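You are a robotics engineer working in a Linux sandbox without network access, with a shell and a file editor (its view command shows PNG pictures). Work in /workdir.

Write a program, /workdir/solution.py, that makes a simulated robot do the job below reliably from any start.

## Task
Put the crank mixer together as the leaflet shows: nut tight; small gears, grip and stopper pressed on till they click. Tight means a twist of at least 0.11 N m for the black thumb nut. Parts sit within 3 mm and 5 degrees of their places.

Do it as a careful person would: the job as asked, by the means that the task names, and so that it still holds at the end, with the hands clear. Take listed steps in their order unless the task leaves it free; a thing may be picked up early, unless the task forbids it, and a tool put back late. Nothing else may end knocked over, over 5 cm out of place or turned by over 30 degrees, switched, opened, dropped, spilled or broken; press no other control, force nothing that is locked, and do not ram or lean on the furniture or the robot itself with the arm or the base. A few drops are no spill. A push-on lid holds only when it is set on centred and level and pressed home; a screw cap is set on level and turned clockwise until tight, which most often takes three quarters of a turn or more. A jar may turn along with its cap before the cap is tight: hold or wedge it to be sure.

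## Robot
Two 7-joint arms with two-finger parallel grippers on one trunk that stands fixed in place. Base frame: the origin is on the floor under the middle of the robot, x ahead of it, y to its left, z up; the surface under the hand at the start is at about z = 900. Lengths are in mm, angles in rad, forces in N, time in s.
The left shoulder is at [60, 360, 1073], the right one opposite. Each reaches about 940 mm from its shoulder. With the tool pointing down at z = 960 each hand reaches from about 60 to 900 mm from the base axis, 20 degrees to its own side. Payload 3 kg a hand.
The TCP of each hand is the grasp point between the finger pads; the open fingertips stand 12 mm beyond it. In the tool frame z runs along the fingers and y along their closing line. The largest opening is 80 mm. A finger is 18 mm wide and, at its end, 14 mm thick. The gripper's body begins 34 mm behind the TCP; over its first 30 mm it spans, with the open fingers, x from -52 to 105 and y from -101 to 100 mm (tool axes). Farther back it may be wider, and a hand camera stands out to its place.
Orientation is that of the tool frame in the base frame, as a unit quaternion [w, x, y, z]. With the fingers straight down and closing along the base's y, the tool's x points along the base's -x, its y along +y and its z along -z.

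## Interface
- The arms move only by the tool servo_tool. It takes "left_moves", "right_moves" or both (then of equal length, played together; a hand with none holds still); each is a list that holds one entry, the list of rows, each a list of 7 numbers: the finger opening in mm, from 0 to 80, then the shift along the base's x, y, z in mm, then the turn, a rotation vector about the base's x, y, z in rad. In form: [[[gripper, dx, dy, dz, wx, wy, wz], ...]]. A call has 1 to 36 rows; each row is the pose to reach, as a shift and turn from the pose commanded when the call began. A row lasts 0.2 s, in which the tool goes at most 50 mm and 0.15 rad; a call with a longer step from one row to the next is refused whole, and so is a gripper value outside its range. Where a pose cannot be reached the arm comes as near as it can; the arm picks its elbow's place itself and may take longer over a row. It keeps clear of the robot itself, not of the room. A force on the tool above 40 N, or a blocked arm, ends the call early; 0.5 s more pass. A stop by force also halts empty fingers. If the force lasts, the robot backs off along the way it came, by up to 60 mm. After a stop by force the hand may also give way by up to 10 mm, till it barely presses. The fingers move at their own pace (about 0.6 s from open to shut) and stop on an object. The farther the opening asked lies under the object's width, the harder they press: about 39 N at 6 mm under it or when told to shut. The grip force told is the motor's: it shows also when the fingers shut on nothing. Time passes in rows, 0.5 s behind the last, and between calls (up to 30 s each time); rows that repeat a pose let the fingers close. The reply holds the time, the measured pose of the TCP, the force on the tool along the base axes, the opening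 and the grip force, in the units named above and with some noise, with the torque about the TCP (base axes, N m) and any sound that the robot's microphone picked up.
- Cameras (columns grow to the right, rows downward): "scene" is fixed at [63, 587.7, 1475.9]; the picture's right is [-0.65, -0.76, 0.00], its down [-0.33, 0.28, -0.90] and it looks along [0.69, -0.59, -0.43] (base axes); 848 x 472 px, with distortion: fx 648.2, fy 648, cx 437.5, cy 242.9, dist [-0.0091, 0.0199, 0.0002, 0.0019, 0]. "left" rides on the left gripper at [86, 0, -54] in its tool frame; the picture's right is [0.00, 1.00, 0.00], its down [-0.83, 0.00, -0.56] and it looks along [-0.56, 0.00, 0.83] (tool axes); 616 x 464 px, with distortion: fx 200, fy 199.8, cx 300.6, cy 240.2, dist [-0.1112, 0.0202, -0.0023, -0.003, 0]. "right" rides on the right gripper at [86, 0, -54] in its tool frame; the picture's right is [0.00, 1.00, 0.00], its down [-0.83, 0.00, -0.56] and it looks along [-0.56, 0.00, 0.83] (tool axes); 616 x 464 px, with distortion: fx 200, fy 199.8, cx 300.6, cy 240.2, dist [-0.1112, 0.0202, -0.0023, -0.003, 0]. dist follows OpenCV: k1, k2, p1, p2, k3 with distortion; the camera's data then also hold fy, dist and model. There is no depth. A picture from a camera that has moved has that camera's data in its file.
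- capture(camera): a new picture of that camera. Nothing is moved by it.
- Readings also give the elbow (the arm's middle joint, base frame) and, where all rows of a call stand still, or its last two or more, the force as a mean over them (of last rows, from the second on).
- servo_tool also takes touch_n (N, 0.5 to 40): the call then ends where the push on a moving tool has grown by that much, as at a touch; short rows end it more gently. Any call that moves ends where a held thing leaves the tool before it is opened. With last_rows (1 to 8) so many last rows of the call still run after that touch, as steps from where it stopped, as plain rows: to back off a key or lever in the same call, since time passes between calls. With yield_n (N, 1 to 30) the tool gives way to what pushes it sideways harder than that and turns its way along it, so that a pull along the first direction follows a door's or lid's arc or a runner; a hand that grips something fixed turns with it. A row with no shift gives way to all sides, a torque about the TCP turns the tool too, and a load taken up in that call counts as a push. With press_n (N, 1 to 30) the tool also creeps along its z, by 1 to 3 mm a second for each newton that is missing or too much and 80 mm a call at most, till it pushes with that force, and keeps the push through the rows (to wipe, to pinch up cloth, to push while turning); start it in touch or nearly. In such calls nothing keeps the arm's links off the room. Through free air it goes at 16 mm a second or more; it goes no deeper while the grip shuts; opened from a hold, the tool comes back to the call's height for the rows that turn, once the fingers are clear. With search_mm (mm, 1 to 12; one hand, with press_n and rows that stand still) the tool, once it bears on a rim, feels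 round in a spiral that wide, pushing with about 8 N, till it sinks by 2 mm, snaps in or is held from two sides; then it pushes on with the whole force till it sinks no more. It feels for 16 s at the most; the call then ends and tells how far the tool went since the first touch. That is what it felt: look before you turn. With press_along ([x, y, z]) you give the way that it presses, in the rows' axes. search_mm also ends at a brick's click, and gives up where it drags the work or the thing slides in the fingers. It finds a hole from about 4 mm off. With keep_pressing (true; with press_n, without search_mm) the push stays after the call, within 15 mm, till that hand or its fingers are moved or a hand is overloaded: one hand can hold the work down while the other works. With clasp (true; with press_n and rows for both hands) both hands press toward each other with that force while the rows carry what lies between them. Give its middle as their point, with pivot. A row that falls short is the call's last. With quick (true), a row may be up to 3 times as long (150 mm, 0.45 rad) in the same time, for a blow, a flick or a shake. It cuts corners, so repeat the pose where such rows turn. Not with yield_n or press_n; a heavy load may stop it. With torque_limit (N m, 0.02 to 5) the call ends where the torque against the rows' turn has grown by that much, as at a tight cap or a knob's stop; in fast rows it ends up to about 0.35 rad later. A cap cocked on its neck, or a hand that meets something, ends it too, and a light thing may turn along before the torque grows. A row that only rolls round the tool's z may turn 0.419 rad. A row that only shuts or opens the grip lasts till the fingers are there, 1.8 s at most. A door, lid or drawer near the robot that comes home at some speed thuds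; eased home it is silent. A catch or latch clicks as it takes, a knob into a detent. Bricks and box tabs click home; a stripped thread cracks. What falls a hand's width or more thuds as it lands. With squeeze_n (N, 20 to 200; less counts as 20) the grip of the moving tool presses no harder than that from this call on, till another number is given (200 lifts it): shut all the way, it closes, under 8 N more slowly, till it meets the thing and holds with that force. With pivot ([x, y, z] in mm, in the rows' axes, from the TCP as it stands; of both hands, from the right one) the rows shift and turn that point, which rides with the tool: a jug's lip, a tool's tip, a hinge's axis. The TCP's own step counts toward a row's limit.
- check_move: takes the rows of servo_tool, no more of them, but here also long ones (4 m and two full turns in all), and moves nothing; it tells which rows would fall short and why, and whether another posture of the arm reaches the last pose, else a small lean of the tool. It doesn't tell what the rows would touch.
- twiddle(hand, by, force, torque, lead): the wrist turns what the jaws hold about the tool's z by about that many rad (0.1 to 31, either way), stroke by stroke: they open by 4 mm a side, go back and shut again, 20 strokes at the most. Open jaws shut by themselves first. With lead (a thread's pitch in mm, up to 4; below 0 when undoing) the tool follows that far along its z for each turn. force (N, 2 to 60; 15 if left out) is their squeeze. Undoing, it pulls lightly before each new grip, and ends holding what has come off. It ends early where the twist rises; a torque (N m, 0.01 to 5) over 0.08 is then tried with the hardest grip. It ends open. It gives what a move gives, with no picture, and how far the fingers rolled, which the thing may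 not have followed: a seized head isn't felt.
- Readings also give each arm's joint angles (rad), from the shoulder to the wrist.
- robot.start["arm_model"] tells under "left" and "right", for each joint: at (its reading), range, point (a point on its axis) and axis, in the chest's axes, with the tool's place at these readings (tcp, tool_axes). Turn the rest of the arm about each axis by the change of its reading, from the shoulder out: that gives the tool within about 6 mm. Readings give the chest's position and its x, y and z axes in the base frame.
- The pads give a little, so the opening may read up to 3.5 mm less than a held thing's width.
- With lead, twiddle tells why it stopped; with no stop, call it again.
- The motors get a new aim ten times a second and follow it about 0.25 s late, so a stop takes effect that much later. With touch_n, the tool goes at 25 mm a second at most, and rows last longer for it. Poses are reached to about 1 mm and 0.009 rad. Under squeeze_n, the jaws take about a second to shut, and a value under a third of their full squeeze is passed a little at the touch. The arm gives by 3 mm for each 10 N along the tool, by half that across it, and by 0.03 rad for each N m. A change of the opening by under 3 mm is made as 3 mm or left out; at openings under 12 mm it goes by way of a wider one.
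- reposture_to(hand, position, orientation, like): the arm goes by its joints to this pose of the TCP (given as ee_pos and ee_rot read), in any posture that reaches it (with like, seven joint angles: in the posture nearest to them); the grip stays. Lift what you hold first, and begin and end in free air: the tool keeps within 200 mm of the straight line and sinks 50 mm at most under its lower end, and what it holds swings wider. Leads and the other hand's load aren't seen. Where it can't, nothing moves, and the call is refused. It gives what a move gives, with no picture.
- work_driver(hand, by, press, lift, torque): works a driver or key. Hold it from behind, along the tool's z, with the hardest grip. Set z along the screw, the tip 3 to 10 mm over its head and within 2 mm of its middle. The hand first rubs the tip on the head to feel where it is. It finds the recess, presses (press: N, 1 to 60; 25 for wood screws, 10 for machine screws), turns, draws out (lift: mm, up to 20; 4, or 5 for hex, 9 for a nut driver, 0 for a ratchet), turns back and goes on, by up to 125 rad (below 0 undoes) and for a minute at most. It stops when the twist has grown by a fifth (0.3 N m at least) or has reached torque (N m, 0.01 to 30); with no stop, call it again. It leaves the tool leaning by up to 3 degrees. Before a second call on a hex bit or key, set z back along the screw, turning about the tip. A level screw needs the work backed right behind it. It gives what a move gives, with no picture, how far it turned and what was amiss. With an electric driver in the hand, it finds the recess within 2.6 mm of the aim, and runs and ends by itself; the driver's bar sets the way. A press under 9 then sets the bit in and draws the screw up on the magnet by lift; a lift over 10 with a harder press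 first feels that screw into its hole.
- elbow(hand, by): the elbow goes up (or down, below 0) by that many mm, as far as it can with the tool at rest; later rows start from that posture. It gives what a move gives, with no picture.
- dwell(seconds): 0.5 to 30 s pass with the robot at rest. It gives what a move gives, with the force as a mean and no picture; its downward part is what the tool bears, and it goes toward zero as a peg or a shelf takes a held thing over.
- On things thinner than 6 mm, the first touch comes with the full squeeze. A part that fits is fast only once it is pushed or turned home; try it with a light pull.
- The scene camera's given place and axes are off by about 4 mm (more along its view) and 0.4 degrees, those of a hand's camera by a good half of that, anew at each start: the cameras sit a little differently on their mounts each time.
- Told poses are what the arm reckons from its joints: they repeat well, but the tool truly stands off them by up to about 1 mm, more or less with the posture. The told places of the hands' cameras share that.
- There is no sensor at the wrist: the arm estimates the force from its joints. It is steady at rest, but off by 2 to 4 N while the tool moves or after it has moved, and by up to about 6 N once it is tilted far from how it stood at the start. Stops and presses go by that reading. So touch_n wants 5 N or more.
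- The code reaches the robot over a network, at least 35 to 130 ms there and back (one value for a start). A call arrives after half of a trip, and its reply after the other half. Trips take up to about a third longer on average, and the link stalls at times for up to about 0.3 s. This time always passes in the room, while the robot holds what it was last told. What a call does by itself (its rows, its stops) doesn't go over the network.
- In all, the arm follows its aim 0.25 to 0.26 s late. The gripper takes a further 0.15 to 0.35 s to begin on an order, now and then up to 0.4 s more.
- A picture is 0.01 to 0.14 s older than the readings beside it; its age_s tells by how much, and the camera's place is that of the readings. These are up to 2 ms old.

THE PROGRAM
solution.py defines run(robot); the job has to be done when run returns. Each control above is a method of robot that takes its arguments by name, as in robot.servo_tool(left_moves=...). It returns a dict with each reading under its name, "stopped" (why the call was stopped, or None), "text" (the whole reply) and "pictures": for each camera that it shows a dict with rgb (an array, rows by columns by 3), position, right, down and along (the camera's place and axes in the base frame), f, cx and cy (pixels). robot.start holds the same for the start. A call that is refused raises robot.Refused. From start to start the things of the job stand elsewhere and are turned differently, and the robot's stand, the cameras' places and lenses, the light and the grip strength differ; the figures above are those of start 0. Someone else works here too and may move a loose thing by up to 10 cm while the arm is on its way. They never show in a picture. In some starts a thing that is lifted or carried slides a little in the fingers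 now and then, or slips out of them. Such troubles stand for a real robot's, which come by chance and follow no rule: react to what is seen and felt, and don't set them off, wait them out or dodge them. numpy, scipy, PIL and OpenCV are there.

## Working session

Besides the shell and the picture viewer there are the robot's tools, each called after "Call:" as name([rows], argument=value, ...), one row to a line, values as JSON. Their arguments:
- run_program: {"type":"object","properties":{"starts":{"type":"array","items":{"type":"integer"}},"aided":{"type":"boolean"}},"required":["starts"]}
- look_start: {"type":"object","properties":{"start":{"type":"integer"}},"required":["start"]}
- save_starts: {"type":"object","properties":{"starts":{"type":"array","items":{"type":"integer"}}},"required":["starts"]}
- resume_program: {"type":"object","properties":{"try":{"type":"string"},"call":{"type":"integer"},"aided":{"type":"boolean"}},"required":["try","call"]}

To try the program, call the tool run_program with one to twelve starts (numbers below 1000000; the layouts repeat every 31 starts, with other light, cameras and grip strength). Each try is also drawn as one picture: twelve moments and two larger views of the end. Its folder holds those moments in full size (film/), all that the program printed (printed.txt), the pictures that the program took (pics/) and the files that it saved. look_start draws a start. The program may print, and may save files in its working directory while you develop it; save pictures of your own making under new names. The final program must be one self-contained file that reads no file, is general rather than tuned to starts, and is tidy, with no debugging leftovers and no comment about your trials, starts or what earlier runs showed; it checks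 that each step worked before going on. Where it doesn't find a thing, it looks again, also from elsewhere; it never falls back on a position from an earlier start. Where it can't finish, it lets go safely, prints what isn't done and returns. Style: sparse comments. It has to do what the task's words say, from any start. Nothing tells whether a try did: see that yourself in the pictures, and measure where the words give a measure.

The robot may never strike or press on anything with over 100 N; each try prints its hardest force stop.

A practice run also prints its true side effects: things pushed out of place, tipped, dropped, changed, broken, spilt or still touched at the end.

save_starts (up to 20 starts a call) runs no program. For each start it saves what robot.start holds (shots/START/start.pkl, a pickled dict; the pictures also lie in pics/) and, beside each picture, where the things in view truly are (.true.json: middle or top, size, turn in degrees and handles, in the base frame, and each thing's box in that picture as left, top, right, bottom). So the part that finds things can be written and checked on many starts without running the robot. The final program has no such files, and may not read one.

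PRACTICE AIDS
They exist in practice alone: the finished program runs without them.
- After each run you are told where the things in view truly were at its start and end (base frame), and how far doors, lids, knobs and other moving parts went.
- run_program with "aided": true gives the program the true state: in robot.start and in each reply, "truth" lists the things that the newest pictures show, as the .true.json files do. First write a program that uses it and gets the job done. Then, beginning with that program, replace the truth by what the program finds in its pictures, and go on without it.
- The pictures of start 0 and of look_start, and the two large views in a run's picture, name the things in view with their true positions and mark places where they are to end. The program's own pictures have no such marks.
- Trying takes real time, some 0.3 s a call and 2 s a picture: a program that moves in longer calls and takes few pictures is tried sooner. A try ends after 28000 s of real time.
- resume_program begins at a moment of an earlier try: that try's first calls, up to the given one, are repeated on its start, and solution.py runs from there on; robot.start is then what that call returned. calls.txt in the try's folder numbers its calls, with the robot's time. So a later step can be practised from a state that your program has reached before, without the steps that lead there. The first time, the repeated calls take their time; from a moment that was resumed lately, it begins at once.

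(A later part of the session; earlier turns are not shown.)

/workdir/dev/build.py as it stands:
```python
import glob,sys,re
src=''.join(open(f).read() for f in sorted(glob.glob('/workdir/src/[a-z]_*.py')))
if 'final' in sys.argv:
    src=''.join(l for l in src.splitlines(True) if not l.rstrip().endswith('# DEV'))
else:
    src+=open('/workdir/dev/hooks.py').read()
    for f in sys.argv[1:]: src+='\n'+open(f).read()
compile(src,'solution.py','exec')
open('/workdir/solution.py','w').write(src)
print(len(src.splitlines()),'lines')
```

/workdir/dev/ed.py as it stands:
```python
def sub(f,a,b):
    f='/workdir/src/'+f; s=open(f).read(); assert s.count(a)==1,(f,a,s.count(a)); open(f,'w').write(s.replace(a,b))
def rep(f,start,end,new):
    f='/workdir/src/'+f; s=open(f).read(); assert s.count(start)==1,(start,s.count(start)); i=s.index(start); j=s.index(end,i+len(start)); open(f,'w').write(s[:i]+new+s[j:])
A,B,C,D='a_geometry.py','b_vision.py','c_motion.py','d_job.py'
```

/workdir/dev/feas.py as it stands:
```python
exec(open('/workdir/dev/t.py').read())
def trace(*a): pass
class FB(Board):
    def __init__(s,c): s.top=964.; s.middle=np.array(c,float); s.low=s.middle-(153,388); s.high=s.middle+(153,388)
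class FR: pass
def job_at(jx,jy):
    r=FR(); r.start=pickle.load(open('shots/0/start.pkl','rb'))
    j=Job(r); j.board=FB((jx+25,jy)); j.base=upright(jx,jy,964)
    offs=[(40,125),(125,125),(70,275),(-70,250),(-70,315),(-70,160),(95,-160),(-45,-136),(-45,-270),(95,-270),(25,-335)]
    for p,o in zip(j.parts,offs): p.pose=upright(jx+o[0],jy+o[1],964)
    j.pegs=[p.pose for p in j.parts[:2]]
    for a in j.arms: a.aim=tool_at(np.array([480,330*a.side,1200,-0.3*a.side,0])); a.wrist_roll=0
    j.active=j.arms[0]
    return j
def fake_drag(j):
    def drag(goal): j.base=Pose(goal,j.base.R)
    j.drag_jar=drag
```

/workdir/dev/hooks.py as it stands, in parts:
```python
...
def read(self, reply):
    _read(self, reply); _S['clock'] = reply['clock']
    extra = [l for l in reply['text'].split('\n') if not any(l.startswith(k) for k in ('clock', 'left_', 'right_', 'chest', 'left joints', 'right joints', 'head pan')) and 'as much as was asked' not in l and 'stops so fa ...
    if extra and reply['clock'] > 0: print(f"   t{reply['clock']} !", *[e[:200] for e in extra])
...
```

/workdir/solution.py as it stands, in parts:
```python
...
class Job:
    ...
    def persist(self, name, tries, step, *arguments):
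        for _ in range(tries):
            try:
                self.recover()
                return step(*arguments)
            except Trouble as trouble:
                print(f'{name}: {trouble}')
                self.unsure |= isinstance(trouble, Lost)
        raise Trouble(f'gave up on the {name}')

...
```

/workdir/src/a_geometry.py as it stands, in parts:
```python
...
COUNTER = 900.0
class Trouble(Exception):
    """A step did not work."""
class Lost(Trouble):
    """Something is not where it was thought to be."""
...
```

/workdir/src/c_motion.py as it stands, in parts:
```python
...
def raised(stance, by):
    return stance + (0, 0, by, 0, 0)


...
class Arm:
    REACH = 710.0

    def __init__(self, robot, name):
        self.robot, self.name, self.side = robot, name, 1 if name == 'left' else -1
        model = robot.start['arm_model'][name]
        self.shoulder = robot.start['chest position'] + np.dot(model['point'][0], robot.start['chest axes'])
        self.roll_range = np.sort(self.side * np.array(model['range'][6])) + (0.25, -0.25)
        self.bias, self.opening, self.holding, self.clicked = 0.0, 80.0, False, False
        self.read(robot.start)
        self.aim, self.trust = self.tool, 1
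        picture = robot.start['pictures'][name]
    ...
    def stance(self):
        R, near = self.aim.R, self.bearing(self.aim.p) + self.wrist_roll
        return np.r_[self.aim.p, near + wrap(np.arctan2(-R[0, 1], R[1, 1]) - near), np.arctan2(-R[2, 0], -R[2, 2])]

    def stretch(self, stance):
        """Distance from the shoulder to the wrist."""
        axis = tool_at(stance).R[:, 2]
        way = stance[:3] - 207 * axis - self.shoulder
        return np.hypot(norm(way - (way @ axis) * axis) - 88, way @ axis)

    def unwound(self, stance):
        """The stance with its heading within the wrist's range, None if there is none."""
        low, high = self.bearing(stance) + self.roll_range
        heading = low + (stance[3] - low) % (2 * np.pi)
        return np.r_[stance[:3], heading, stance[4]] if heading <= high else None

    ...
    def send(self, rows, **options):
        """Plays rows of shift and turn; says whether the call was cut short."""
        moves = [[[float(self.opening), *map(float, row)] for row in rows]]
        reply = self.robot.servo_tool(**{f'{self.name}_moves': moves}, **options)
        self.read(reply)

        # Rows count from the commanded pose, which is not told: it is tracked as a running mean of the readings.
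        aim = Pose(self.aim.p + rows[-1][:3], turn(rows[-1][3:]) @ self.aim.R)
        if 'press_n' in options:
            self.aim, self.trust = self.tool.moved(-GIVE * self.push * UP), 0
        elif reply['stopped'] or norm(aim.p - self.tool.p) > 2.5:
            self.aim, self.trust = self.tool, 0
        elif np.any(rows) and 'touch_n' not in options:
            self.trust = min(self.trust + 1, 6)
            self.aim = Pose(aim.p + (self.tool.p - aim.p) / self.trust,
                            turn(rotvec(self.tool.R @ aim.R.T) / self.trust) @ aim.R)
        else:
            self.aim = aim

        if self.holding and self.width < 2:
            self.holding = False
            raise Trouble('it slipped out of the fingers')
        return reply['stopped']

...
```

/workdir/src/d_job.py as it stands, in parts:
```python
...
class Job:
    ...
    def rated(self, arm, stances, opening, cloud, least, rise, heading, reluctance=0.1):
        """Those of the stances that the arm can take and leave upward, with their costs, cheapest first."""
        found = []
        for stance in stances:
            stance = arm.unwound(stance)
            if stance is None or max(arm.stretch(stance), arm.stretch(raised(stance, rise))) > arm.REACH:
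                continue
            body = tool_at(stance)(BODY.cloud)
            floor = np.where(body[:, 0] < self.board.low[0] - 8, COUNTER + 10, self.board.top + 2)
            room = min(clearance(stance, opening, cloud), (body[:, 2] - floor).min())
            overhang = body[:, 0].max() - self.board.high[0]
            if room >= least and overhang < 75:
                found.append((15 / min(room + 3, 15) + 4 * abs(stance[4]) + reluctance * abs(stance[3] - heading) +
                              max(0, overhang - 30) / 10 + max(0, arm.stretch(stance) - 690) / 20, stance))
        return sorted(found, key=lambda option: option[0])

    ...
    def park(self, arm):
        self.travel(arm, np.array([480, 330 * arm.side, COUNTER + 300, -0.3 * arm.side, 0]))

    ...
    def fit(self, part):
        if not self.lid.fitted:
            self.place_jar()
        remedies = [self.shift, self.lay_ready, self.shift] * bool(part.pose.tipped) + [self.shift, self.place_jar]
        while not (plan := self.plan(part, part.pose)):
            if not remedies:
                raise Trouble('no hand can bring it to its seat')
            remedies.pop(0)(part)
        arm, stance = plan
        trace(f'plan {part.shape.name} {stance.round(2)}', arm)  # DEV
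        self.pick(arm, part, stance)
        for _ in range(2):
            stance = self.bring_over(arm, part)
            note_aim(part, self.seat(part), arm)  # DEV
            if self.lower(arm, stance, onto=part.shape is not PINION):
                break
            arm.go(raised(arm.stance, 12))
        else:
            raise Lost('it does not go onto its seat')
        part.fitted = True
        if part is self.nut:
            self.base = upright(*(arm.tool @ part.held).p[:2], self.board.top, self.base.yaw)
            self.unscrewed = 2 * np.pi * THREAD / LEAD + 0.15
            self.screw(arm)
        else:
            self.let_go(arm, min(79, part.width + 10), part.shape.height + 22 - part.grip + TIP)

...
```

Call:
run_program(starts=[1,3,5], aided=true)

```text
start 1: the program ran to its end; ended at 200 s after 68 calls; force stops 0; side effects: none; picture: runs/026_start1/film.png
truly, at the start (base frame, mm): mixer jar middle [660.0, 40.0, 1010.0], turned -90.0 degrees; wire beater middle [785.0, 165.0, 1013.0], turned -90.0 degrees; wire beater middle [700.0, 165.0, 1013.0], turned -90.0 degrees; geared lid middle [730.0, 315.0, 991.0], turned -90.0 degrees; large yellow gear middle [590.0, 200.0, 979.0], turned -90.0 degrees; gear cover middle [755.0, -120.0, 973.0], turned -90.0 degrees; white crank middle [615.0, -119.0, 976.0], turned -90.0 degrees; small red gear middle [590.0, 355.0, 970.0], turned -90.0 degrees; small red gear middle [590.0, 290.0, 970.0], turned -90.0 degrees; black thumb nut middle [615.0, -230.0, 972.0], turned -90.0 degrees; red crank grip middle [755.0, -230.0, 980.0], turned -90.0 degrees; teal stopper middle [685.0, -295.0, 974.0], turned -90.0 degrees; pastry board middle [685.0, 40.0, 942.0], turned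 -90.0 degrees
truly, at the end (base frame, mm): mixer jar middle [660.0, 40.0, 1010.0], turned -90.0 degrees; wire beater middle [942.0, 140.0, 917.0], turned -10.0 degrees; wire beater middle [660.0, 13.0, 1022.0], turned -91.0 degrees; geared lid middle [730.0, 315.0, 991.0], turned -90.0 degrees; large yellow gear middle [590.0, 200.0, 979.0], turned -90.0 degrees; gear cover middle [755.0, -120.0, 973.0], turned -90.0 degrees; white crank middle [615.0, -119.0, 976.0], turned -90.0 degrees; small red gear middle [590.0, 355.0, 970.0], turned -90.0 degrees; small red gear middle [590.0, 290.0, 970.0], turned -90.0 degrees; black thumb nut middle [615.0, -230.0, 972.0], turned -90.0 degrees; red crank grip middle [755.0, -230.0, 980.0], turned -90.0 degrees; teal stopper middle [685.0, -295.0, 974.0], turned -90.0 degrees; kitchen scale tare button middle [664.0, 465.0, 919.0], slid to -0.0 (shut 0.0, open 2.0); pastry board middle [685.0, 40.0, 942.0], turned -90.0 degrees; kitchen scale middle [750.0, 520.0, 909.0], turned -90.0 degrees
truly, parts that move: kitchen scale tare button slides from 0 (shut) to 2 (open) mm: -0 at the start, -0 to -0 on the way, -0 at the end; dial turns from 0 (shut) to 355 (open) degrees: 0 at the start, 0 to 0 on the way, 0 at the end
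beater: it slipped out of the fingers (dev)
beater: no hand can bring it to its seat
beater: no hand can bring it to its seat
beater: no hand can bring it to its seat
beater: no hand can bring it to its seat
beater: no hand can bring it to its seat
beater: no hand can bring it to its seat
beater: no hand can bring it to its seat
Stopped: gave up on the beater. Not fitted: beater, lid, small gear, small gear, large gear, cover, crank, nut, grip, stopper

start 3: the program ran to its end; ended at 877 s after 478 calls; force stops 0; side effects: none; picture: runs/026_start3/film.png
truly, at the start (base frame, mm): mixer jar middle [660.0, 90.0, 1010.0], turned -90.0 degrees; wire beater middle [785.0, 215.0, 1013.0], turned -90.0 degrees; wire beater middle [700.0, 215.0, 1013.0], turned -90.0 degrees; geared lid middle [730.0, 365.0, 991.0], turned -90.0 degrees; large yellow gear middle [590.0, 250.0, 979.0], turned -90.0 degrees; gear cover middle [755.0, -70.0, 973.0], turned -90.0 degrees; white crank middle [615.0, -69.0, 976.0], turned -90.0 degrees; small red gear middle [590.0, 405.0, 970.0], turned -90.0 degrees; small red gear middle [590.0, 340.0, 970.0], turned -90.0 degrees; black thumb nut middle [615.0, -180.0, 972.0], turned -90.0 degrees; red crank grip middle [755.0, -180.0, 980.0], turned -90.0 degrees; teal stopper middle [685.0, -245.0, 974.0], turned -90.0 degrees; pastry board middle [685.0, 90.0, 942.0], turned -90.0 degrees
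truly, at the end (base frame, mm): mixer jar middle [594.0, 69.0, 1010.0], turned -91.0 degrees; wire beater middle [594.0, 95.0, 1023.0], turned -92.0 degrees; wire beater middle [593.0, 41.0, 1023.0], turned -94.0 degrees; geared lid middle [593.0, 68.0, 1076.0], turned -91.0 degrees; gear cover middle [593.0, 68.0, 1070.0], turned -90.0 degrees; white crank middle [593.0, 43.0, 1091.0], turned -89.0 degrees; black thumb nut middle [593.0, 68.0, 1100.0], turned -93.0 degrees; red crank grip middle [593.0, 15.0, 1103.0], turned -95.0 degrees; teal stopper middle [546.0, -216.0, 974.0], turned -90.0 degrees; pastry board middle [685.0, 90.0, 942.0], turned -90.0 degrees; leaflet middle [982.0, -226.0, 1033.0], turned -93.0 degrees
truly, parts that move: kitchen scale tare button slides from 0 (shut) to 2 (open) mm: -0 at the start, -0 to -0 on the way, -0 at the end; dial turns from 0 (shut) to 355 (open) degrees: 0 at the start, 0 to 0 on the way, 0 at the end
beater: it slipped out of the fingers (dev)
cover: it has been moved
grip: it slipped out of the fingers (dev)
stopper: it slipped out of the fingers (dev)
stopper: it has been moved
Stopped: row 1 steps farther than a row can; nothing moved. Not fitted: stopper

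start 5: the program ran to its end; ended at 819 s after 466 calls; force stops 0; side effects: none; picture: runs/026_start5/film.png
truly, at the start (base frame, mm): mixer jar middle [660.0, -10.0, 1010.0], turned -90.0 degrees; wire beater middle [785.0, 115.0, 1013.0], turned -90.0 degrees; wire beater middle [700.0, 115.0, 1013.0], turned -90.0 degrees; geared lid middle [730.0, 265.0, 991.0], turned -90.0 degrees; large yellow gear middle [590.0, 150.0, 979.0], turned -90.0 degrees; gear cover middle [755.0, -170.0, 973.0], turned -90.0 degrees; white crank middle [615.0, -169.0, 976.0], turned -90.0 degrees; small red gear middle [590.0, 305.0, 970.0], turned -90.0 degrees; small red gear middle [590.0, 240.0, 970.0], turned -90.0 degrees; black thumb nut middle [615.0, -280.0, 972.0], turned -90.0 degrees; red crank grip middle [755.0, -280.0, 980.0], turned -90.0 degrees; teal stopper middle [685.0, -345.0, 974.0], turned -90.0 degrees; pastry board middle [685.0, -10.0, 942.0], turned -90.0 degrees
truly, at the end (base frame, mm): mixer jar middle [659.0, -11.0, 1010.0], turned -95.0 degrees; wire beater middle [661.0, 16.0, 1023.0], turned -96.0 degrees; wire beater middle [657.0, -38.0, 1023.0], turned -96.0 degrees; geared lid middle [658.0, -12.0, 1076.0], turned -95.0 degrees; gear cover middle [658.0, -13.0, 1070.0], turned -94.0 degrees; white crank middle [656.0, -37.0, 1091.0], turned -94.0 degrees; black thumb nut middle [658.0, -12.0, 1100.0], turned -94.0 degrees; red crank grip middle [654.0, -65.0, 1103.0], turned 160.0 degrees; teal stopper middle [613.0, -8.0, 1065.0], turned 34.0 degrees; kitchen scale tare button middle [664.0, 415.0, 919.0], slid to -0.0 (shut 0.0, open 2.0); kitchen scale middle [750.0, 470.0, 909.0], turned -90.0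 degrees; silicone spatula middle [590.0, 670.0, 906.0], turned -90.0 degrees
truly, parts that move: kitchen scale tare button slides from 0 (shut) to 2 (open) mm: -0 at the start, -0 to -0 on the way, -0 at the end; dial turns from 0 (shut) to 355 (open) degrees: 0 at the start, 0 to 0 on the way, 0 at the end
beater: it slipped out of the fingers (dev)
grip: it slipped out of the fingers (dev)
stopper: it slipped out of the fingers (dev)
stopper: it has been moved
The mixer is assembled.
```

```bash
cd /workdir; tail -32 runs/026_start3/log.txt; echo ======; grep -n "dev\|stock\|odd\|put\|pick\|TIPPED\|: " runs/026_start5/log.txt | head -60; echo =====; tail -22 runs/026_start1/log.txt; tail -5 runs/026_start3/calls.txt | cut -c1-600
```

```text
 t742 right plan stopper [ 684.91 -245.43  988.31    3.14   -0.15]
   #103 check jar L0.79 q0.48 err [-0.7  3.2  0.1] yaw 0.3
   #103 part stopper L0.86 q0.58 err [0.6 1.2 0.1]
   #104 part stopper L0.91 q0.59 err [-0.2  0.8  0.1]
stopper: it slipped out of the fingers (dev)
stock top 964.1 bias -0.3 missing [] cpu 27: jar err [-1.7 -1.5  0.1] yaw 0.4; beater err [-1.  -0.5  0.1] yaw 3.4; stopper err [-0.3  1.2  0.4] tilt 180 TIPPED1 127 (42.0)
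 odd {('teal stopper', (673.0, -226.0, 974.0), 180)}
 t783 right pick lying [ 668.25 -218.82  980.36    2.21   -0.72]
   #110 part stopper L0.86 q0.61 err [-0.3  0.2  0.6] tilt 180 TIPPED2 -146 (42.0)
stopper: it has been moved
   #111 part stopper L0.94 q0.62 err [-0.1  0.   0.6] tilt 180 TIPPED2 -140 (42.0)
   #112 part stopper L0.94 q0.59 err [-0.1 -0.   0.6] tilt 180 TIPPED2 -42 (42.0)
 t830 right put down at [ 542.59 -227.7   980.1     0.12    0.85]
   #114 hold q0.45 steady q0.40  err [ 0.3 -0.3  0.1] tilt 90 TIPPED1 127 (-83.0)
 t842 right lower dz -1.6 F3.8 w19.7
   #115 part stopper L0.86 q0.62 err [-0.6 -0.4 -0.6] tilt 90 TIPPED1 7 (-83.0)
   #116 put stopper L0.86 q0.62 err [-0.6 -0.4 -0.6] tilt 90 TIPPED1 7 (-83.0)
 t844 left pick lying [ 555.89 -225.52  977.4     0.12    0.  ]
   t853.0 ! left hand out of reach, approached as far as the arm can: row 18 (row 18: the arm would meet the other arm; short by 10.0 mm and 0.0 rad)
   #117 check jar L0.74 q0.38 err [-1.1 -0.7  0.1] yaw 0.4
   #117 part stopper L0.88 q0.41 err [-0.4 -0.1 -0.6] tilt 90 TIPPED1 8 (-83.0)
   #118 part stopper L0.94 q0.48 err [ 0.5 -0.3 -0.6] tilt 90 TIPPED1 7 (-83.0)
 t860 left picked, fit 0.44 dz 0.0 F1.0 w19.7
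 t860 left put down at [ 553.29 -216.5   977.4     0.      0.  ]
   #120 hold q0.44 steady q0.44  err [ 0.4 -0.5 -0.2] tilt 90 TIPPED1 -0 (-90.0)
 t867 left lower dz -0.8 F-0.5 w19.4
   #121 part stopper L0.93 q0.48 err [-0.2 -0.   0.4] tilt 90 TIPPED1 -0 (-90.0)
   #122 put stopper L0.92 q0.48 err [-0.2 -0.   0.4] tilt 90 TIPPED1 -0 (-90.0)
 t869 right pick lying [ 553.34 -216.08  980.36   -0.01   -0.72]
   t876.0 ! left hand out of reach, approached as far as the arm can: row 5 (row 5: the arm would meet the other arm; short by 18.0 mm and 0.0 rad)
Stopped: row 1 steps farther than a row can; nothing moved. Not fitted: stopper
   t876.8 ! left hand out of reach, approached as far as the arm can: row 1 (row 1: the arm would meet the other arm; short by 18.0 mm and 0.0 rad)
======
3:stock top 964.3 bias -0.3 missing [] cpu 21: beater err [-0.3 -1.   0.3] yaw 3.6
20:beater: it slipped out of the fingers (dev)
21:stock top 964.3 bias -0.3 missing [] cpu 31: 
56:   t226.3 ! heard: snap
71:   t254.3 ! heard: snap
140:grip: it slipped out of the fingers (dev)
141:stock top 964.3 bias -0.3 missing [] cpu 29: jar err [-2.4 -0.6  0.3] yaw -0.5; grip err [-1.5 -0.1  1.3] tilt 83 TIPPED1 -110 (-20.0)
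142: odd {('red crank grip', (765.0, -273.0, 974.0), 83)}
143: t522 right pick lying [ 760.78 -280.66  978.3     1.22    0.  ]
145:   #71 part grip L0.76 q0.51 err [-1.3 -0.2  1.3] tilt 83 TIPPED1 -117 (-20.0)
146:   #72 part grip L0.86 q0.53 err [-1.2 -0.2  1.3] tilt 83 TIPPED1 -116 (-20.0)
147: t563 right picked, fit 0.31 dz 0.0 F-0.2 w20.5
148: t563 right put down at [ 563.   -265.    978.3     3.14    0.  ]
149:   #74 hold q0.31 steady q0.25  err [-4.3 -0.1  0.9] tilt 83 TIPPED1 -0 (96.0)
151:   #75 part grip L0.87 q0.58 err [-0.8  0.3  1.3] tilt 83 TIPPED1 -1 (96.0)
152:   #76 put grip L0.88 q0.57 err [-0.8  0.3  1.3] tilt 83 TIPPED1 -1 (96.0)
153: t574 right pick lying [ 561.76 -265.45  981.26   -0.01   -0.72]
154:   #77 part grip L0.76 q0.51 err [-0.3 -0.3  1.3] tilt 83 TIPPED1 -1 (96.0)
155:   #78 part grip L0.78 q0.54 err [-0.4 -0.6  1.3] tilt 83 TIPPED1 -1 (96.0)
156: t589 right picked, fit 0.47 dz -0.4 F0.9 w20.7
157: t589 right put down at [ 541.84 -263.97  988.3     0.52    0.85]
160:   #81 put grip L0.94 q0.55 err [-2.9 -0.7  0.3]
172:   t626.2 ! heard: snap
178:stopper: it slipped out of the fingers (dev)
179:stock top 964.3 bias -0.3 missing [] cpu 35: jar err [-2.3 -0.6  0.3] yaw -0.6; stopper err [-2.8  1.   0.8] tilt 180
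180: odd {('teal stopper', (680.0, -355.0, 974.0), 180)}
184:   #95 part stopper L0.83 q0.56 err [-1.1  1.2  0.8] tilt 180 TIPPED2 -31 (-23.0)
185:stopper: it has been moved
186:   #96 part stopper L0.91 q0.66 err [0.1 0.8 0.8] tilt 180 TIPPED2 -27 (-23.0)
187:   #97 part stopper L0.90 q0.64 err [0.5 0.9 0.8] tilt 180 TIPPED2 -23 (-23.0)
188: t713 right put down at [ 546.3  -359.7   980.3     0.52    0.85]
189:   #99 hold q0.48 steady q0.39  err [0.4 0.1 0.7] tilt 90 TIPPED1 -165 (122.0)
191:   #100 part stopper L0.81 q0.60 err [-2.7 -0.4  0.6] tilt 90 TIPPED1 29 (122.0)
192:   #101 put stopper L0.81 q0.60 err [-2.7 -0.4  0.6] tilt 90 TIPPED1 29 (122.0)
193: t727 right pick lying [ 557.42 -359.05  977.6     0.51    0.  ]
195:   #102 part stopper L0.90 q0.50 err [-0.3 -0.5  0.6] tilt 90 TIPPED1 31 (122.0)
196:   #103 part stopper L0.94 q0.56 err [ 0.2 -0.5  0.6] tilt 90 TIPPED1 31 (122.0)
197: t736 right picked, fit 0.52 dz 0.0 F0.7 w19.3
198: t736 right put down at [ 557.   -370.5   977.61    0.      0.  ]
199:   #105 hold q0.52 steady q0.49  err [ 0.4 -1.  -0.6] tilt 90 TIPPED1 -0 (90.0)
201:   #106 part stopper L0.93 q0.56 err [ 0.2 -0.5  0.6] tilt 90 TIPPED1 0 (90.0)
202:   #107 put stopper L0.92 q0.56 err [ 0.2 -0.5  0.6] tilt 90 TIPPED1 0 (90.0)
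203: t745 right pick lying [ 556.69 -370.49  980.56    0.01   -0.72]
204:   #108 part stopper L0.94 q0.48 err [ 0.2 -0.6  0.6] tilt 90 TIPPED1 -0 (90.0)
205:   #109 part stopper L0.93 q0.48 err [ 0.4 -0.7  0.6] tilt 90 TIPPED1 1 (90.0)
206: t756 right picked, fit 0.41 dz -0.5 F0.3 w19.8
207: t756 right put down at [ 540.34 -373.7   982.3    -0.      0.85]
210:   #112 put stopper L0.82 q0.40 err [-0.8 -0.9  0.3]
224:   t804.1 ! heard: snap
=====
   aim off [ 0.  -0.3] stance [ 659.66   13.46 1085.37   -1.59   -0.  ]
 t84 left lower dz -0.2 F1.3 w10.9
   #9 track jar L0.89 q0.36 err [-0.1  0.1 -0.1] yaw 0.0
   #9 fitted 0.36 beater L0.00 q0.36 err [-0.4  0.1 -0.1] yaw -0.0
 t86 left plan beater [ 784.45  164.68 1042.4    -1.57    0.  ]
   #10 check jar L0.87 q0.49 err [-0.1  0.1 -0.1] yaw 0.0
   #10 part beater L0.00 q0.36 err [-0.3 -0.1 -0.1] yaw 0.0
   #11 part beater L0.00 q0.36 err [ 0.   0.3 -0.1] yaw 0.1
   t100.0 ! heard: thud
beater: it slipped out of the fingers (dev)
stock top 963.9 bias -0.2 missing ['beater'] cpu 28: 
 odd {('wire beater', (942.0, 140.0, 917.0), 92)}
stock top 963.9 bias -0.2 missing [] cpu 49: beater err [ 166.4 -256.5    8.3] yaw 2.5 TIPPED1 -89 (-91.0)
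 odd {('wire beater', (942.0, 140.0, 917.0), 92)}
beater: no hand can bring it to its seat
beater: no hand can bring it to its seat
beater: no hand can bring it to its seat
beater: no hand can bring it to its seat
beater: no hand can bring it to its seat
beater: no hand can bring it to its seat
beater: no hand can bring it to its seat
Stopped: gave up on the beater. Not fitted: beater, lid, small gear, small gear, large gear, cover, crank, nut, grip, stopper
473 868.9 s servo_tool
474 869.0 s capture
475 869.4 s capture
476 876.0 s servo_tool
477 876.8 s servo_tool
```

```bash
cd /workdir && grep -l "would meet\|out of reach" runs/02*/log.txt; grep -h "would meet\|out of reach" runs/02[1-5]*/log.txt | cut -c1-200 | head; cat /tmp/t8.py; cat /tmp/t7.py
```

```text
runs/021_start14/log.txt
runs/025_start12/log.txt
runs/026_start3/log.txt
beater: the jar is out of reach
beater: the jar is out of reach
beater: the jar is out of reach
beater: the jar is out of reach
beater: the jar is out of reach
beater: the jar is out of reach
beater: the jar is out of reach
   t600.1 ! left hand out of reach, approached as far as the arm can: row 12 (row 12: joint 1 at its end (1 is at the shoulder); short by 16.0 mm and 0.14 rad)
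   t609.5 ! right hand out of reach, approached as far as the arm can: row 13 (row 13: joint 1 at its end (1 is at the shoulder); short by 8.0 mm and 0.07 rad)
   t738.2 ! left hand out of reach, approached as far as the arm can: row 12 (row 12: joint 1 at its end (1 is at the shoulder); short by 16.0 mm and 0.122 rad)
exec(open('/workdir/dev/feas.py').read())
import collections
c=collections.defaultdict(list)
for n in range(31):
    T=alltruth(n); j=[t for t in T if t['name']=='mixer jar'][0]; c[tuple(j['centre'][:2])].append(n)
for (jx,jy),ns in sorted(c.items()):
    j=job_at(jx,jy); fake_drag(j); out=[]
    for part in j.parts:
        j.place_jar()
        p=j.plan(part,part.pose)
        out.append(f'{part.shape.name[:7]}:'+(f'{p[0].name[0]}{p[1][3]:.1f}/{p[1][4]:.1f}' if p else 'NONE'))
        if p: j.active=p[0]
        part.fitted=part.done=True
    print((jx,jy),ns,j.base.p[:2],*out)
print(job_at(660,0).arms[1].shoulder)
exec(open('/workdir/dev/feas.py').read())
rng=np.random.default_rng(int(sys.argv[1]))
class Done(Exception): pass
import collections
stat=collections.Counter()
for it in range(int(sys.argv[2])):
    jx,jy=[(660,-60),(660,-10),(660,40),(660,90),(710,-60),(710,-10),(710,40)][rng.integers(7)]
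    j=job_at(jx,jy); fake_drag(j); j.place_jar()
    k=rng.integers(2,11); part=j.parts[k]
    for p in j.parts[:k]: p.fitted=p.done=True
    for _ in range(200):
        a=rng.uniform(0,2*np.pi); d=rng.uniform(40,100)
        pose=upright(*(part.pose.p+(d*np.cos(a),d*np.sin(a),0)),rng.uniform(-.15,.15))
        mine=pose(part.shape.cloud)[:,:2]; cl=j.obstacles(part)[:,:2]
        from scipy.spatial import cKDTree
        gap=cKDTree(cl).query(mine)[0].min()
        if gap>12 and j.board.holds(mine,-2).all() and norm((pose.p-j.base.p)[:2])>70: break
    part.pose=pose
    if k<3: j.place_jar()
    t=time.time()
    res='plan' if j.plan(part,pose) else None
    if not res:
        def pick(*a): raise Done
        j.pick=j.use=pick
        try:
            j.shift(part); j.place_jar(part); res='jar' if j.plan(part,pose) else 'NONE'
        except Done: res='shift'
        except Trouble as e: res='NONE '+str(e)
    stat[res]+=1
    if res!='plan': print(res,part.shape.name,'jar',j.base.p[:2],'part',pose.p[:2].round(),'dist',norm(pose.p-j.base.p).round(),'gap',round(gap),f'{time.time()-t:.0f}s',flush=True)
print(stat)
```

View /workdir/runs/026_start3/film.png

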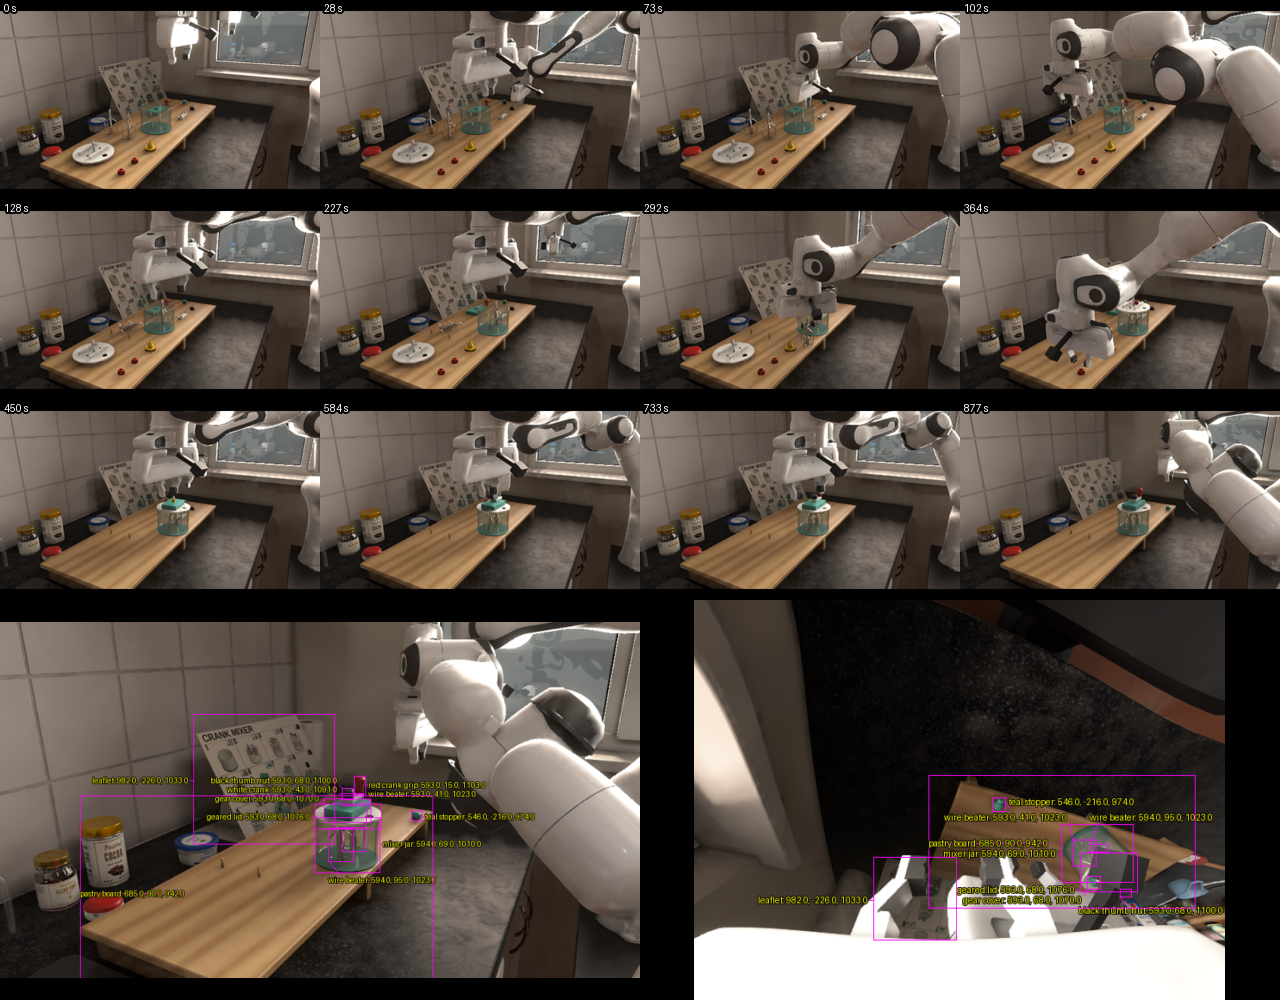

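```bash
cd /workdir && grep -n -B3 -A3 "joint 1" runs/025_start12/log.txt | cut -c1-220 | head -40; grep -n "^[0-9]* \(59[0-9]\|60[0-9]\|61[0-9]\)\." runs/025_start12/calls.txt | head -30
```

```text
46-beater: not found: beater
47-stock top 964.3 bias 0.8 missing ['beater'] cpu 26: lid err [-2.1  0.7  0.3] yaw 0.4
48- odd {('wire beater', (1032.0, 351.0, 917.0), 92)}
49:   t600.1 ! left hand out of reach, approached as far as the arm can: row 12 (row 12: joint 1 at its end (1 is at the shoulder); short by 16.0 mm and 0.14 rad)
50:   t609.5 ! right hand out of reach, approached as far as the arm can: row 13 (row 13: joint 1 at its end (1 is at the shoulder); short by 8.0 mm and 0.07 rad)
51-stock top 964.3 bias 0.8 missing ['beater'] cpu 52: 
52- odd {('wire beater', (1032.0, 351.0, 917.0), 92)}
53-stock top 964.3 bias 0.8 missing ['beater'] cpu 72: 
--
55-beater: not found: beater
56-stock top 964.3 bias 0.8 missing ['beater'] cpu 28: 
57- odd {('wire beater', (1032.0, 351.0, 917.0), 92)}
58:   t738.2 ! left hand out of reach, approached as far as the arm can: row 12 (row 12: joint 1 at its end (1 is at the shoulder); short by 16.0 mm and 0.122 rad)
59:   t747.6 ! right hand out of reach, approached as far as the arm can: row 13 (row 13: joint 1 at its end (1 is at the shoulder); short by 10.0 mm and 0.052 rad)
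60-stock top 964.3 bias 0.8 missing ['beater'] cpu 52: 
61- odd {('wire beater', (1032.0, 351.0, 917.0), 92)}
62-stock top 964.3 bias 0.8 missing ['beater'] cpu 71: 
--
64-beater: not found: beater
65-stock top 964.3 bias 0.8 missing ['beater'] cpu 28: lid err [-2.2  0.9  0.3] yaw 0.4
66- odd {('wire beater', (1032.0, 351.0, 917.0), 92)}
67:   t876.1 ! left hand out of reach, approached as far as the arm can: row 12 (row 12: joint 1 at its end (1 is at the shoulder); short by 16.0 mm and 0.14 rad)
68:   t885.6 ! right hand out of reach, approached as far as the arm can: row 13 (row 13: joint 1 at its end (1 is at the shoulder); short by 9.0 mm and 0.052 rad)
69-stock top 964.3 bias 0.8 missing ['beater'] cpu 50: 
70- odd {('wire beater', (1032.0, 351.0, 917.0), 92)}
71-stock top 964.3 bias 0.8 missing ['beater'] cpu 67: 
--
73-beater: not found: beater
74-stock top 964.3 bias 0.8 missing ['beater'] cpu 27: 
75- odd {('wire beater', (1032.0, 351.0, 917.0), 92)}
76:   t1012.8 ! left hand out of reach, approached as far as the arm can: row 12 (row 12: joint 1 at its end (1 is at the shoulder); short by 16.0 mm and 0.122 rad)
77:   t1022.5 ! right hand out of reach, approached as far as the arm can: row 13 (row 13: joint 1 at its end (1 is at the shoulder); short by 9.0 mm and 0.052 rad)
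78-stock top 964.3 bias 0.8 missing ['beater'] cpu 49: 
79- odd {('wire beater', (1032.0, 351.0, 917.0), 92)}
80-stock top 964.3 bias 0.8 missing ['beater'] cpu 69: 
159:159 594.2 s servo_tool
160:160 597.0 s servo_tool
161:161 597.0 s capture
162:162 600.1 s servo_tool
163:163 600.2 s capture
164:164 603.4 s servo_tool
165:165 606.2 s servo_tool
166:166 606.2 s capture
167:167 609.5 s servo_tool
168:168 609.6 s capture
```

```bash
cd /workdir && cat > /tmp/e8.py <<'E'
exec(open('/workdir/dev/ed.py').read())
sub(C,"""        reply = self.robot.servo_tool(**{f'{self.name}_moves': moves}, **options)
""","""        try:
            reply = self.robot.servo_tool(**{f'{self.name}_moves': moves}, **options)
        except self.robot.Refused as refusal:
            raise Trouble(f'a move was refused ({refusal})') from refusal
""")
sub(C,"""    def unwound(self, stance):
""","""    def reaches(self, stance):
        return self.stretch(stance) <= self.REACH and self.side * stance[1] > -self.CROSSING

    def unwound(self, stance):
""")
sub(C,"""    REACH = 710.0
""","""    REACH = 710.0
    CROSSING = 150.0  # beyond this it would come near the other, parked hand
""")
sub(D,"if stance is None or max(arm.stretch(stance), arm.stretch(raised(stance, rise))) > arm.REACH:","if stance is None or not (arm.reaches(stance) and arm.reaches(raised(stance, rise))):")
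sub(D,"raise Trouble('no hand can bring it to its seat')","raise Lost('no hand can bring it to its seat')")
sub(D,"np.array([480, 330 * arm.side, COUNTER + 300, -0.3 * arm.side, 0])","np.array([470, 370 * arm.side, COUNTER + 300, -0.3 * arm.side, 0])")
E
python3 /tmp/t8.py > /tmp/before.txt; python3 /tmp/e8.py && python3 /tmp/t8.py > /tmp/after.txt; diff /tmp/before.txt /tmp/after.txt; cat /tmp/after.txt | cut -c1-400; grep -n "Refused" src/*.py
```

```text
1c1
< (660.0, -60.0) [7, 11, 16] [660. -60.] beater:l-1.6/0.1 beater:l-1.6/0.3 lid:l0.0/0.0 small g:r0.8/0.0 small g:l-0.8/0.0 large g:l-1.0/0.0 cover:r1.6/0.0 crank:r1.6/0.0 nut:r0.3/0.0 grip:r0.8/0.0 stopper:r3.1/-0.1
---
> (660.0, -60.0) [7, 11, 16] [660. -60.] beater:l-1.6/0.1 beater:l-1.6/0.3 lid:l0.0/0.0 small g:NONE small g:l-0.8/0.0 large g:l-1.0/0.0 cover:r1.6/0.0 crank:r1.6/0.0 nut:r0.3/0.0 grip:r0.8/0.0 stopper:r3.1/-0.1
(660.0, -60.0) [7, 11, 16] [660. -60.] beater:l-1.6/0.1 beater:l-1.6/0.3 lid:l0.0/0.0 small g:NONE small g:l-0.8/0.0 large g:l-1.0/0.0 cover:r1.6/0.0 crank:r1.6/0.0 nut:r0.3/0.0 grip:r0.8/0.0 stopper:r3.1/-0.1
(660.0, -10.0) [5, 10] [660. -10.] beater:l-1.6/0.0 beater:l-1.6/0.0 lid:l0.0/0.0 small g:l-0.8/0.0 small g:l-0.8/0.0 large g:l-1.0/0.0 cover:r1.6/0.0 crank:r1.6/0.0 nut:r0.3/0.0 grip:r0.8/0.0 stopper:r3.1/-0.1
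(660.0, 40.0) [1, 2, 4, 6, 9, 15, 18, 19, 21, 22, 23, 25, 27, 28, 29, 30] [660.  40.] beater:l-1.6/0.0 beater:l-1.6/0.0 lid:l0.0/0.0 small g:l-0.8/0.0 small g:l-0.8/0.0 large g:l-1.0/0.0 cover:r1.6/0.0 crank:r1.6/0.0 nut:r0.3/0.0 grip:r0.8/0.0 stopper:r3.1/-0.1
(660.0, 90.0) [3, 13, 17] [649.  83.] beater:l-1.6/0.0 beater:l-1.6/0.0 lid:l0.0/0.0 small g:l-0.8/0.0 small g:l-0.8/0.0 large g:l-1.0/0.0 cover:r1.6/0.0 crank:r1.6/0.0 nut:r0.3/0.0 grip:r0.8/0.0 stopper:r3.1/-0.1
(710.0, -60.0) [14] [667. -35.] beater:l-1.6/0.0 beater:l-2.6/-0.5 lid:l0.0/0.0 small g:l-0.8/0.0 small g:l-0.8/0.0 large g:l-1.0/0.0 cover:r1.6/0.0 crank:r1.6/0.0 nut:r0.3/0.0 grip:r0.8/0.0 stopper:r3.1/-0.1
(710.0, -10.0) [0, 12] [687.  -1.] beater:l-1.6/0.0 beater:l-2.6/-0.5 lid:l0.0/0.0 small g:l-0.8/0.0 small g:l-0.8/0.0 large g:l-1.0/0.0 cover:r1.6/0.0 crank:r1.6/0.0 nut:r0.3/0.0 grip:r0.8/0.0 stopper:r3.1/-0.1
(710.0, 40.0) [8, 20, 24, 26] [683.  33.] beater:l-1.6/0.0 beater:l0.5/0.3 lid:l0.0/0.0 small g:l-0.8/0.0 small g:l-0.8/0.0 large g:l-1.0/0.0 cover:r1.6/0.0 crank:r1.6/0.0 nut:r0.3/0.0 grip:r0.8/0.0 stopper:r3.1/-0.1
[  60.03 -360.01 1072.9 ]
src/c_motion.py:110:        except self.robot.Refused as refusal:
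src/d_job.py:824:        except (Trouble, self.robot.Refused) as trouble:
src/d_job.py:833:    except (Trouble, robot.Refused) as trouble:
```

```bash
cd /workdir && (timeout 550 python3 /tmp/t7.py 1 120 > /tmp/t7a.txt &  timeout 550 python3 /tmp/t7.py 2 120 > /tmp/t7b.txt; wait); cat /tmp/t7a.txt /tmp/t7b.txt | cut -c1-200
```

```text
shift cover jar [667. -35.] part [ 720. -226.] dist 198.0 gap 15 1s
shift crank jar [683.  33.] part [619. -53.] dist 107.0 gap 32 1s
shift crank jar [687.  -1.] part [609. -81.] dist 111.0 gap 36 1s
shift cover jar [660. -60.] part [ 768. -147.] dist 139.0 gap 26 2s
shift crank jar [660. -10.] part [ 582. -112.] dist 128.0 gap 52 1s
shift cover jar [683.  33.] part [840. -38.] dist 173.0 gap 64 1s
Counter({'plan': 114, 'shift': 6})
shift crank jar [660.  40.] part [546. -60.] dist 151.0 gap 75 1s
shift cover jar [660. -10.] part [ 752. -104.] dist 131.0 gap 17 2s
shift crank jar [660. -10.] part [569. -78.] dist 113.0 gap 37 1s
shift small gear jar [660. -60.] part [645. 261.] dist 321.0 gap 36 0s
shift cover jar [649.  83.] part [671. -88.] dist 173.0 gap 17 2s
Counter({'plan': 115, 'shift': 5})
```

```bash
cd /workdir && sed -i 's/CROSSING = 150.0/CROSSING = 215.0/' src/c_motion.py && python3 /tmp/t8.py > /tmp/after.txt; diff /tmp/before.txt /tmp/after.txt && echo same; python3 - <<'E'
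exec(open('/workdir/dev/ed.py').read())
sub(D,"except (Trouble, self.robot.Refused) as trouble:","except Trouble as trouble:")
E
sed -n 1,12p dev/hooks.py >/dev/null; python3 dev/build.py final; python3 -m pyflakes solution.py 2>/dev/null; awk 'length>130' solution.py | head; grep -n "#" solution.py
```

```text
same
1571 lines
24:# ---------------------------------------------------------------- geometry
212:# The parts' own dimensions, each with its foot at z = 0 and turned as in the finished mixer.
272:# ---------------------------------------------------------------- vision
274:WOOD = np.array([0.22, -0.32, 5.05])  # log red/green, log blue/green, log brightness
360:    hue = b + 1.5 * a  # glare doesn't change it for wood
577:# ---------------------------------------------------------------- motion
580:GIVE = 0.65  # mm that the arm yields for each newton
618:    CROSSING = 215.0  # beyond this it would come near the other, parked hand
688:        # Rows count from the commanded pose, which is not told: it is tracked as a running mean of the readings.
757:# ---------------------------------------------------------------- the job
760:LEAN_OVER = -0.72  # the steepest tilt in which the fingers still reach the board
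762:SPAN = 738  # how far from its shoulder a hand works over the mixer
763:LID_PLAY = np.radians(6)  # how far the beaters let the lid turn on the jar
812:        self.base = None  # the jar's foot, turned as the lid once that is on
813:        self.lid_turn = self.crank_turn = 0.0  # of the lid on the jar, and of the crank on the lid
818:    # ------------------------------------------------------------ what stands where
850:    # ------------------------------------------------------------ looking
1006:            steep = (view.eye - before.p)[2] > 0.87 * norm(view.eye - before.p)  # from above, both ends look alike
1049:    # ------------------------------------------------------------ planning
1141:    # ------------------------------------------------------------ moving
1189:        # The fingers centre the part, and square it if it has flat sides.
```

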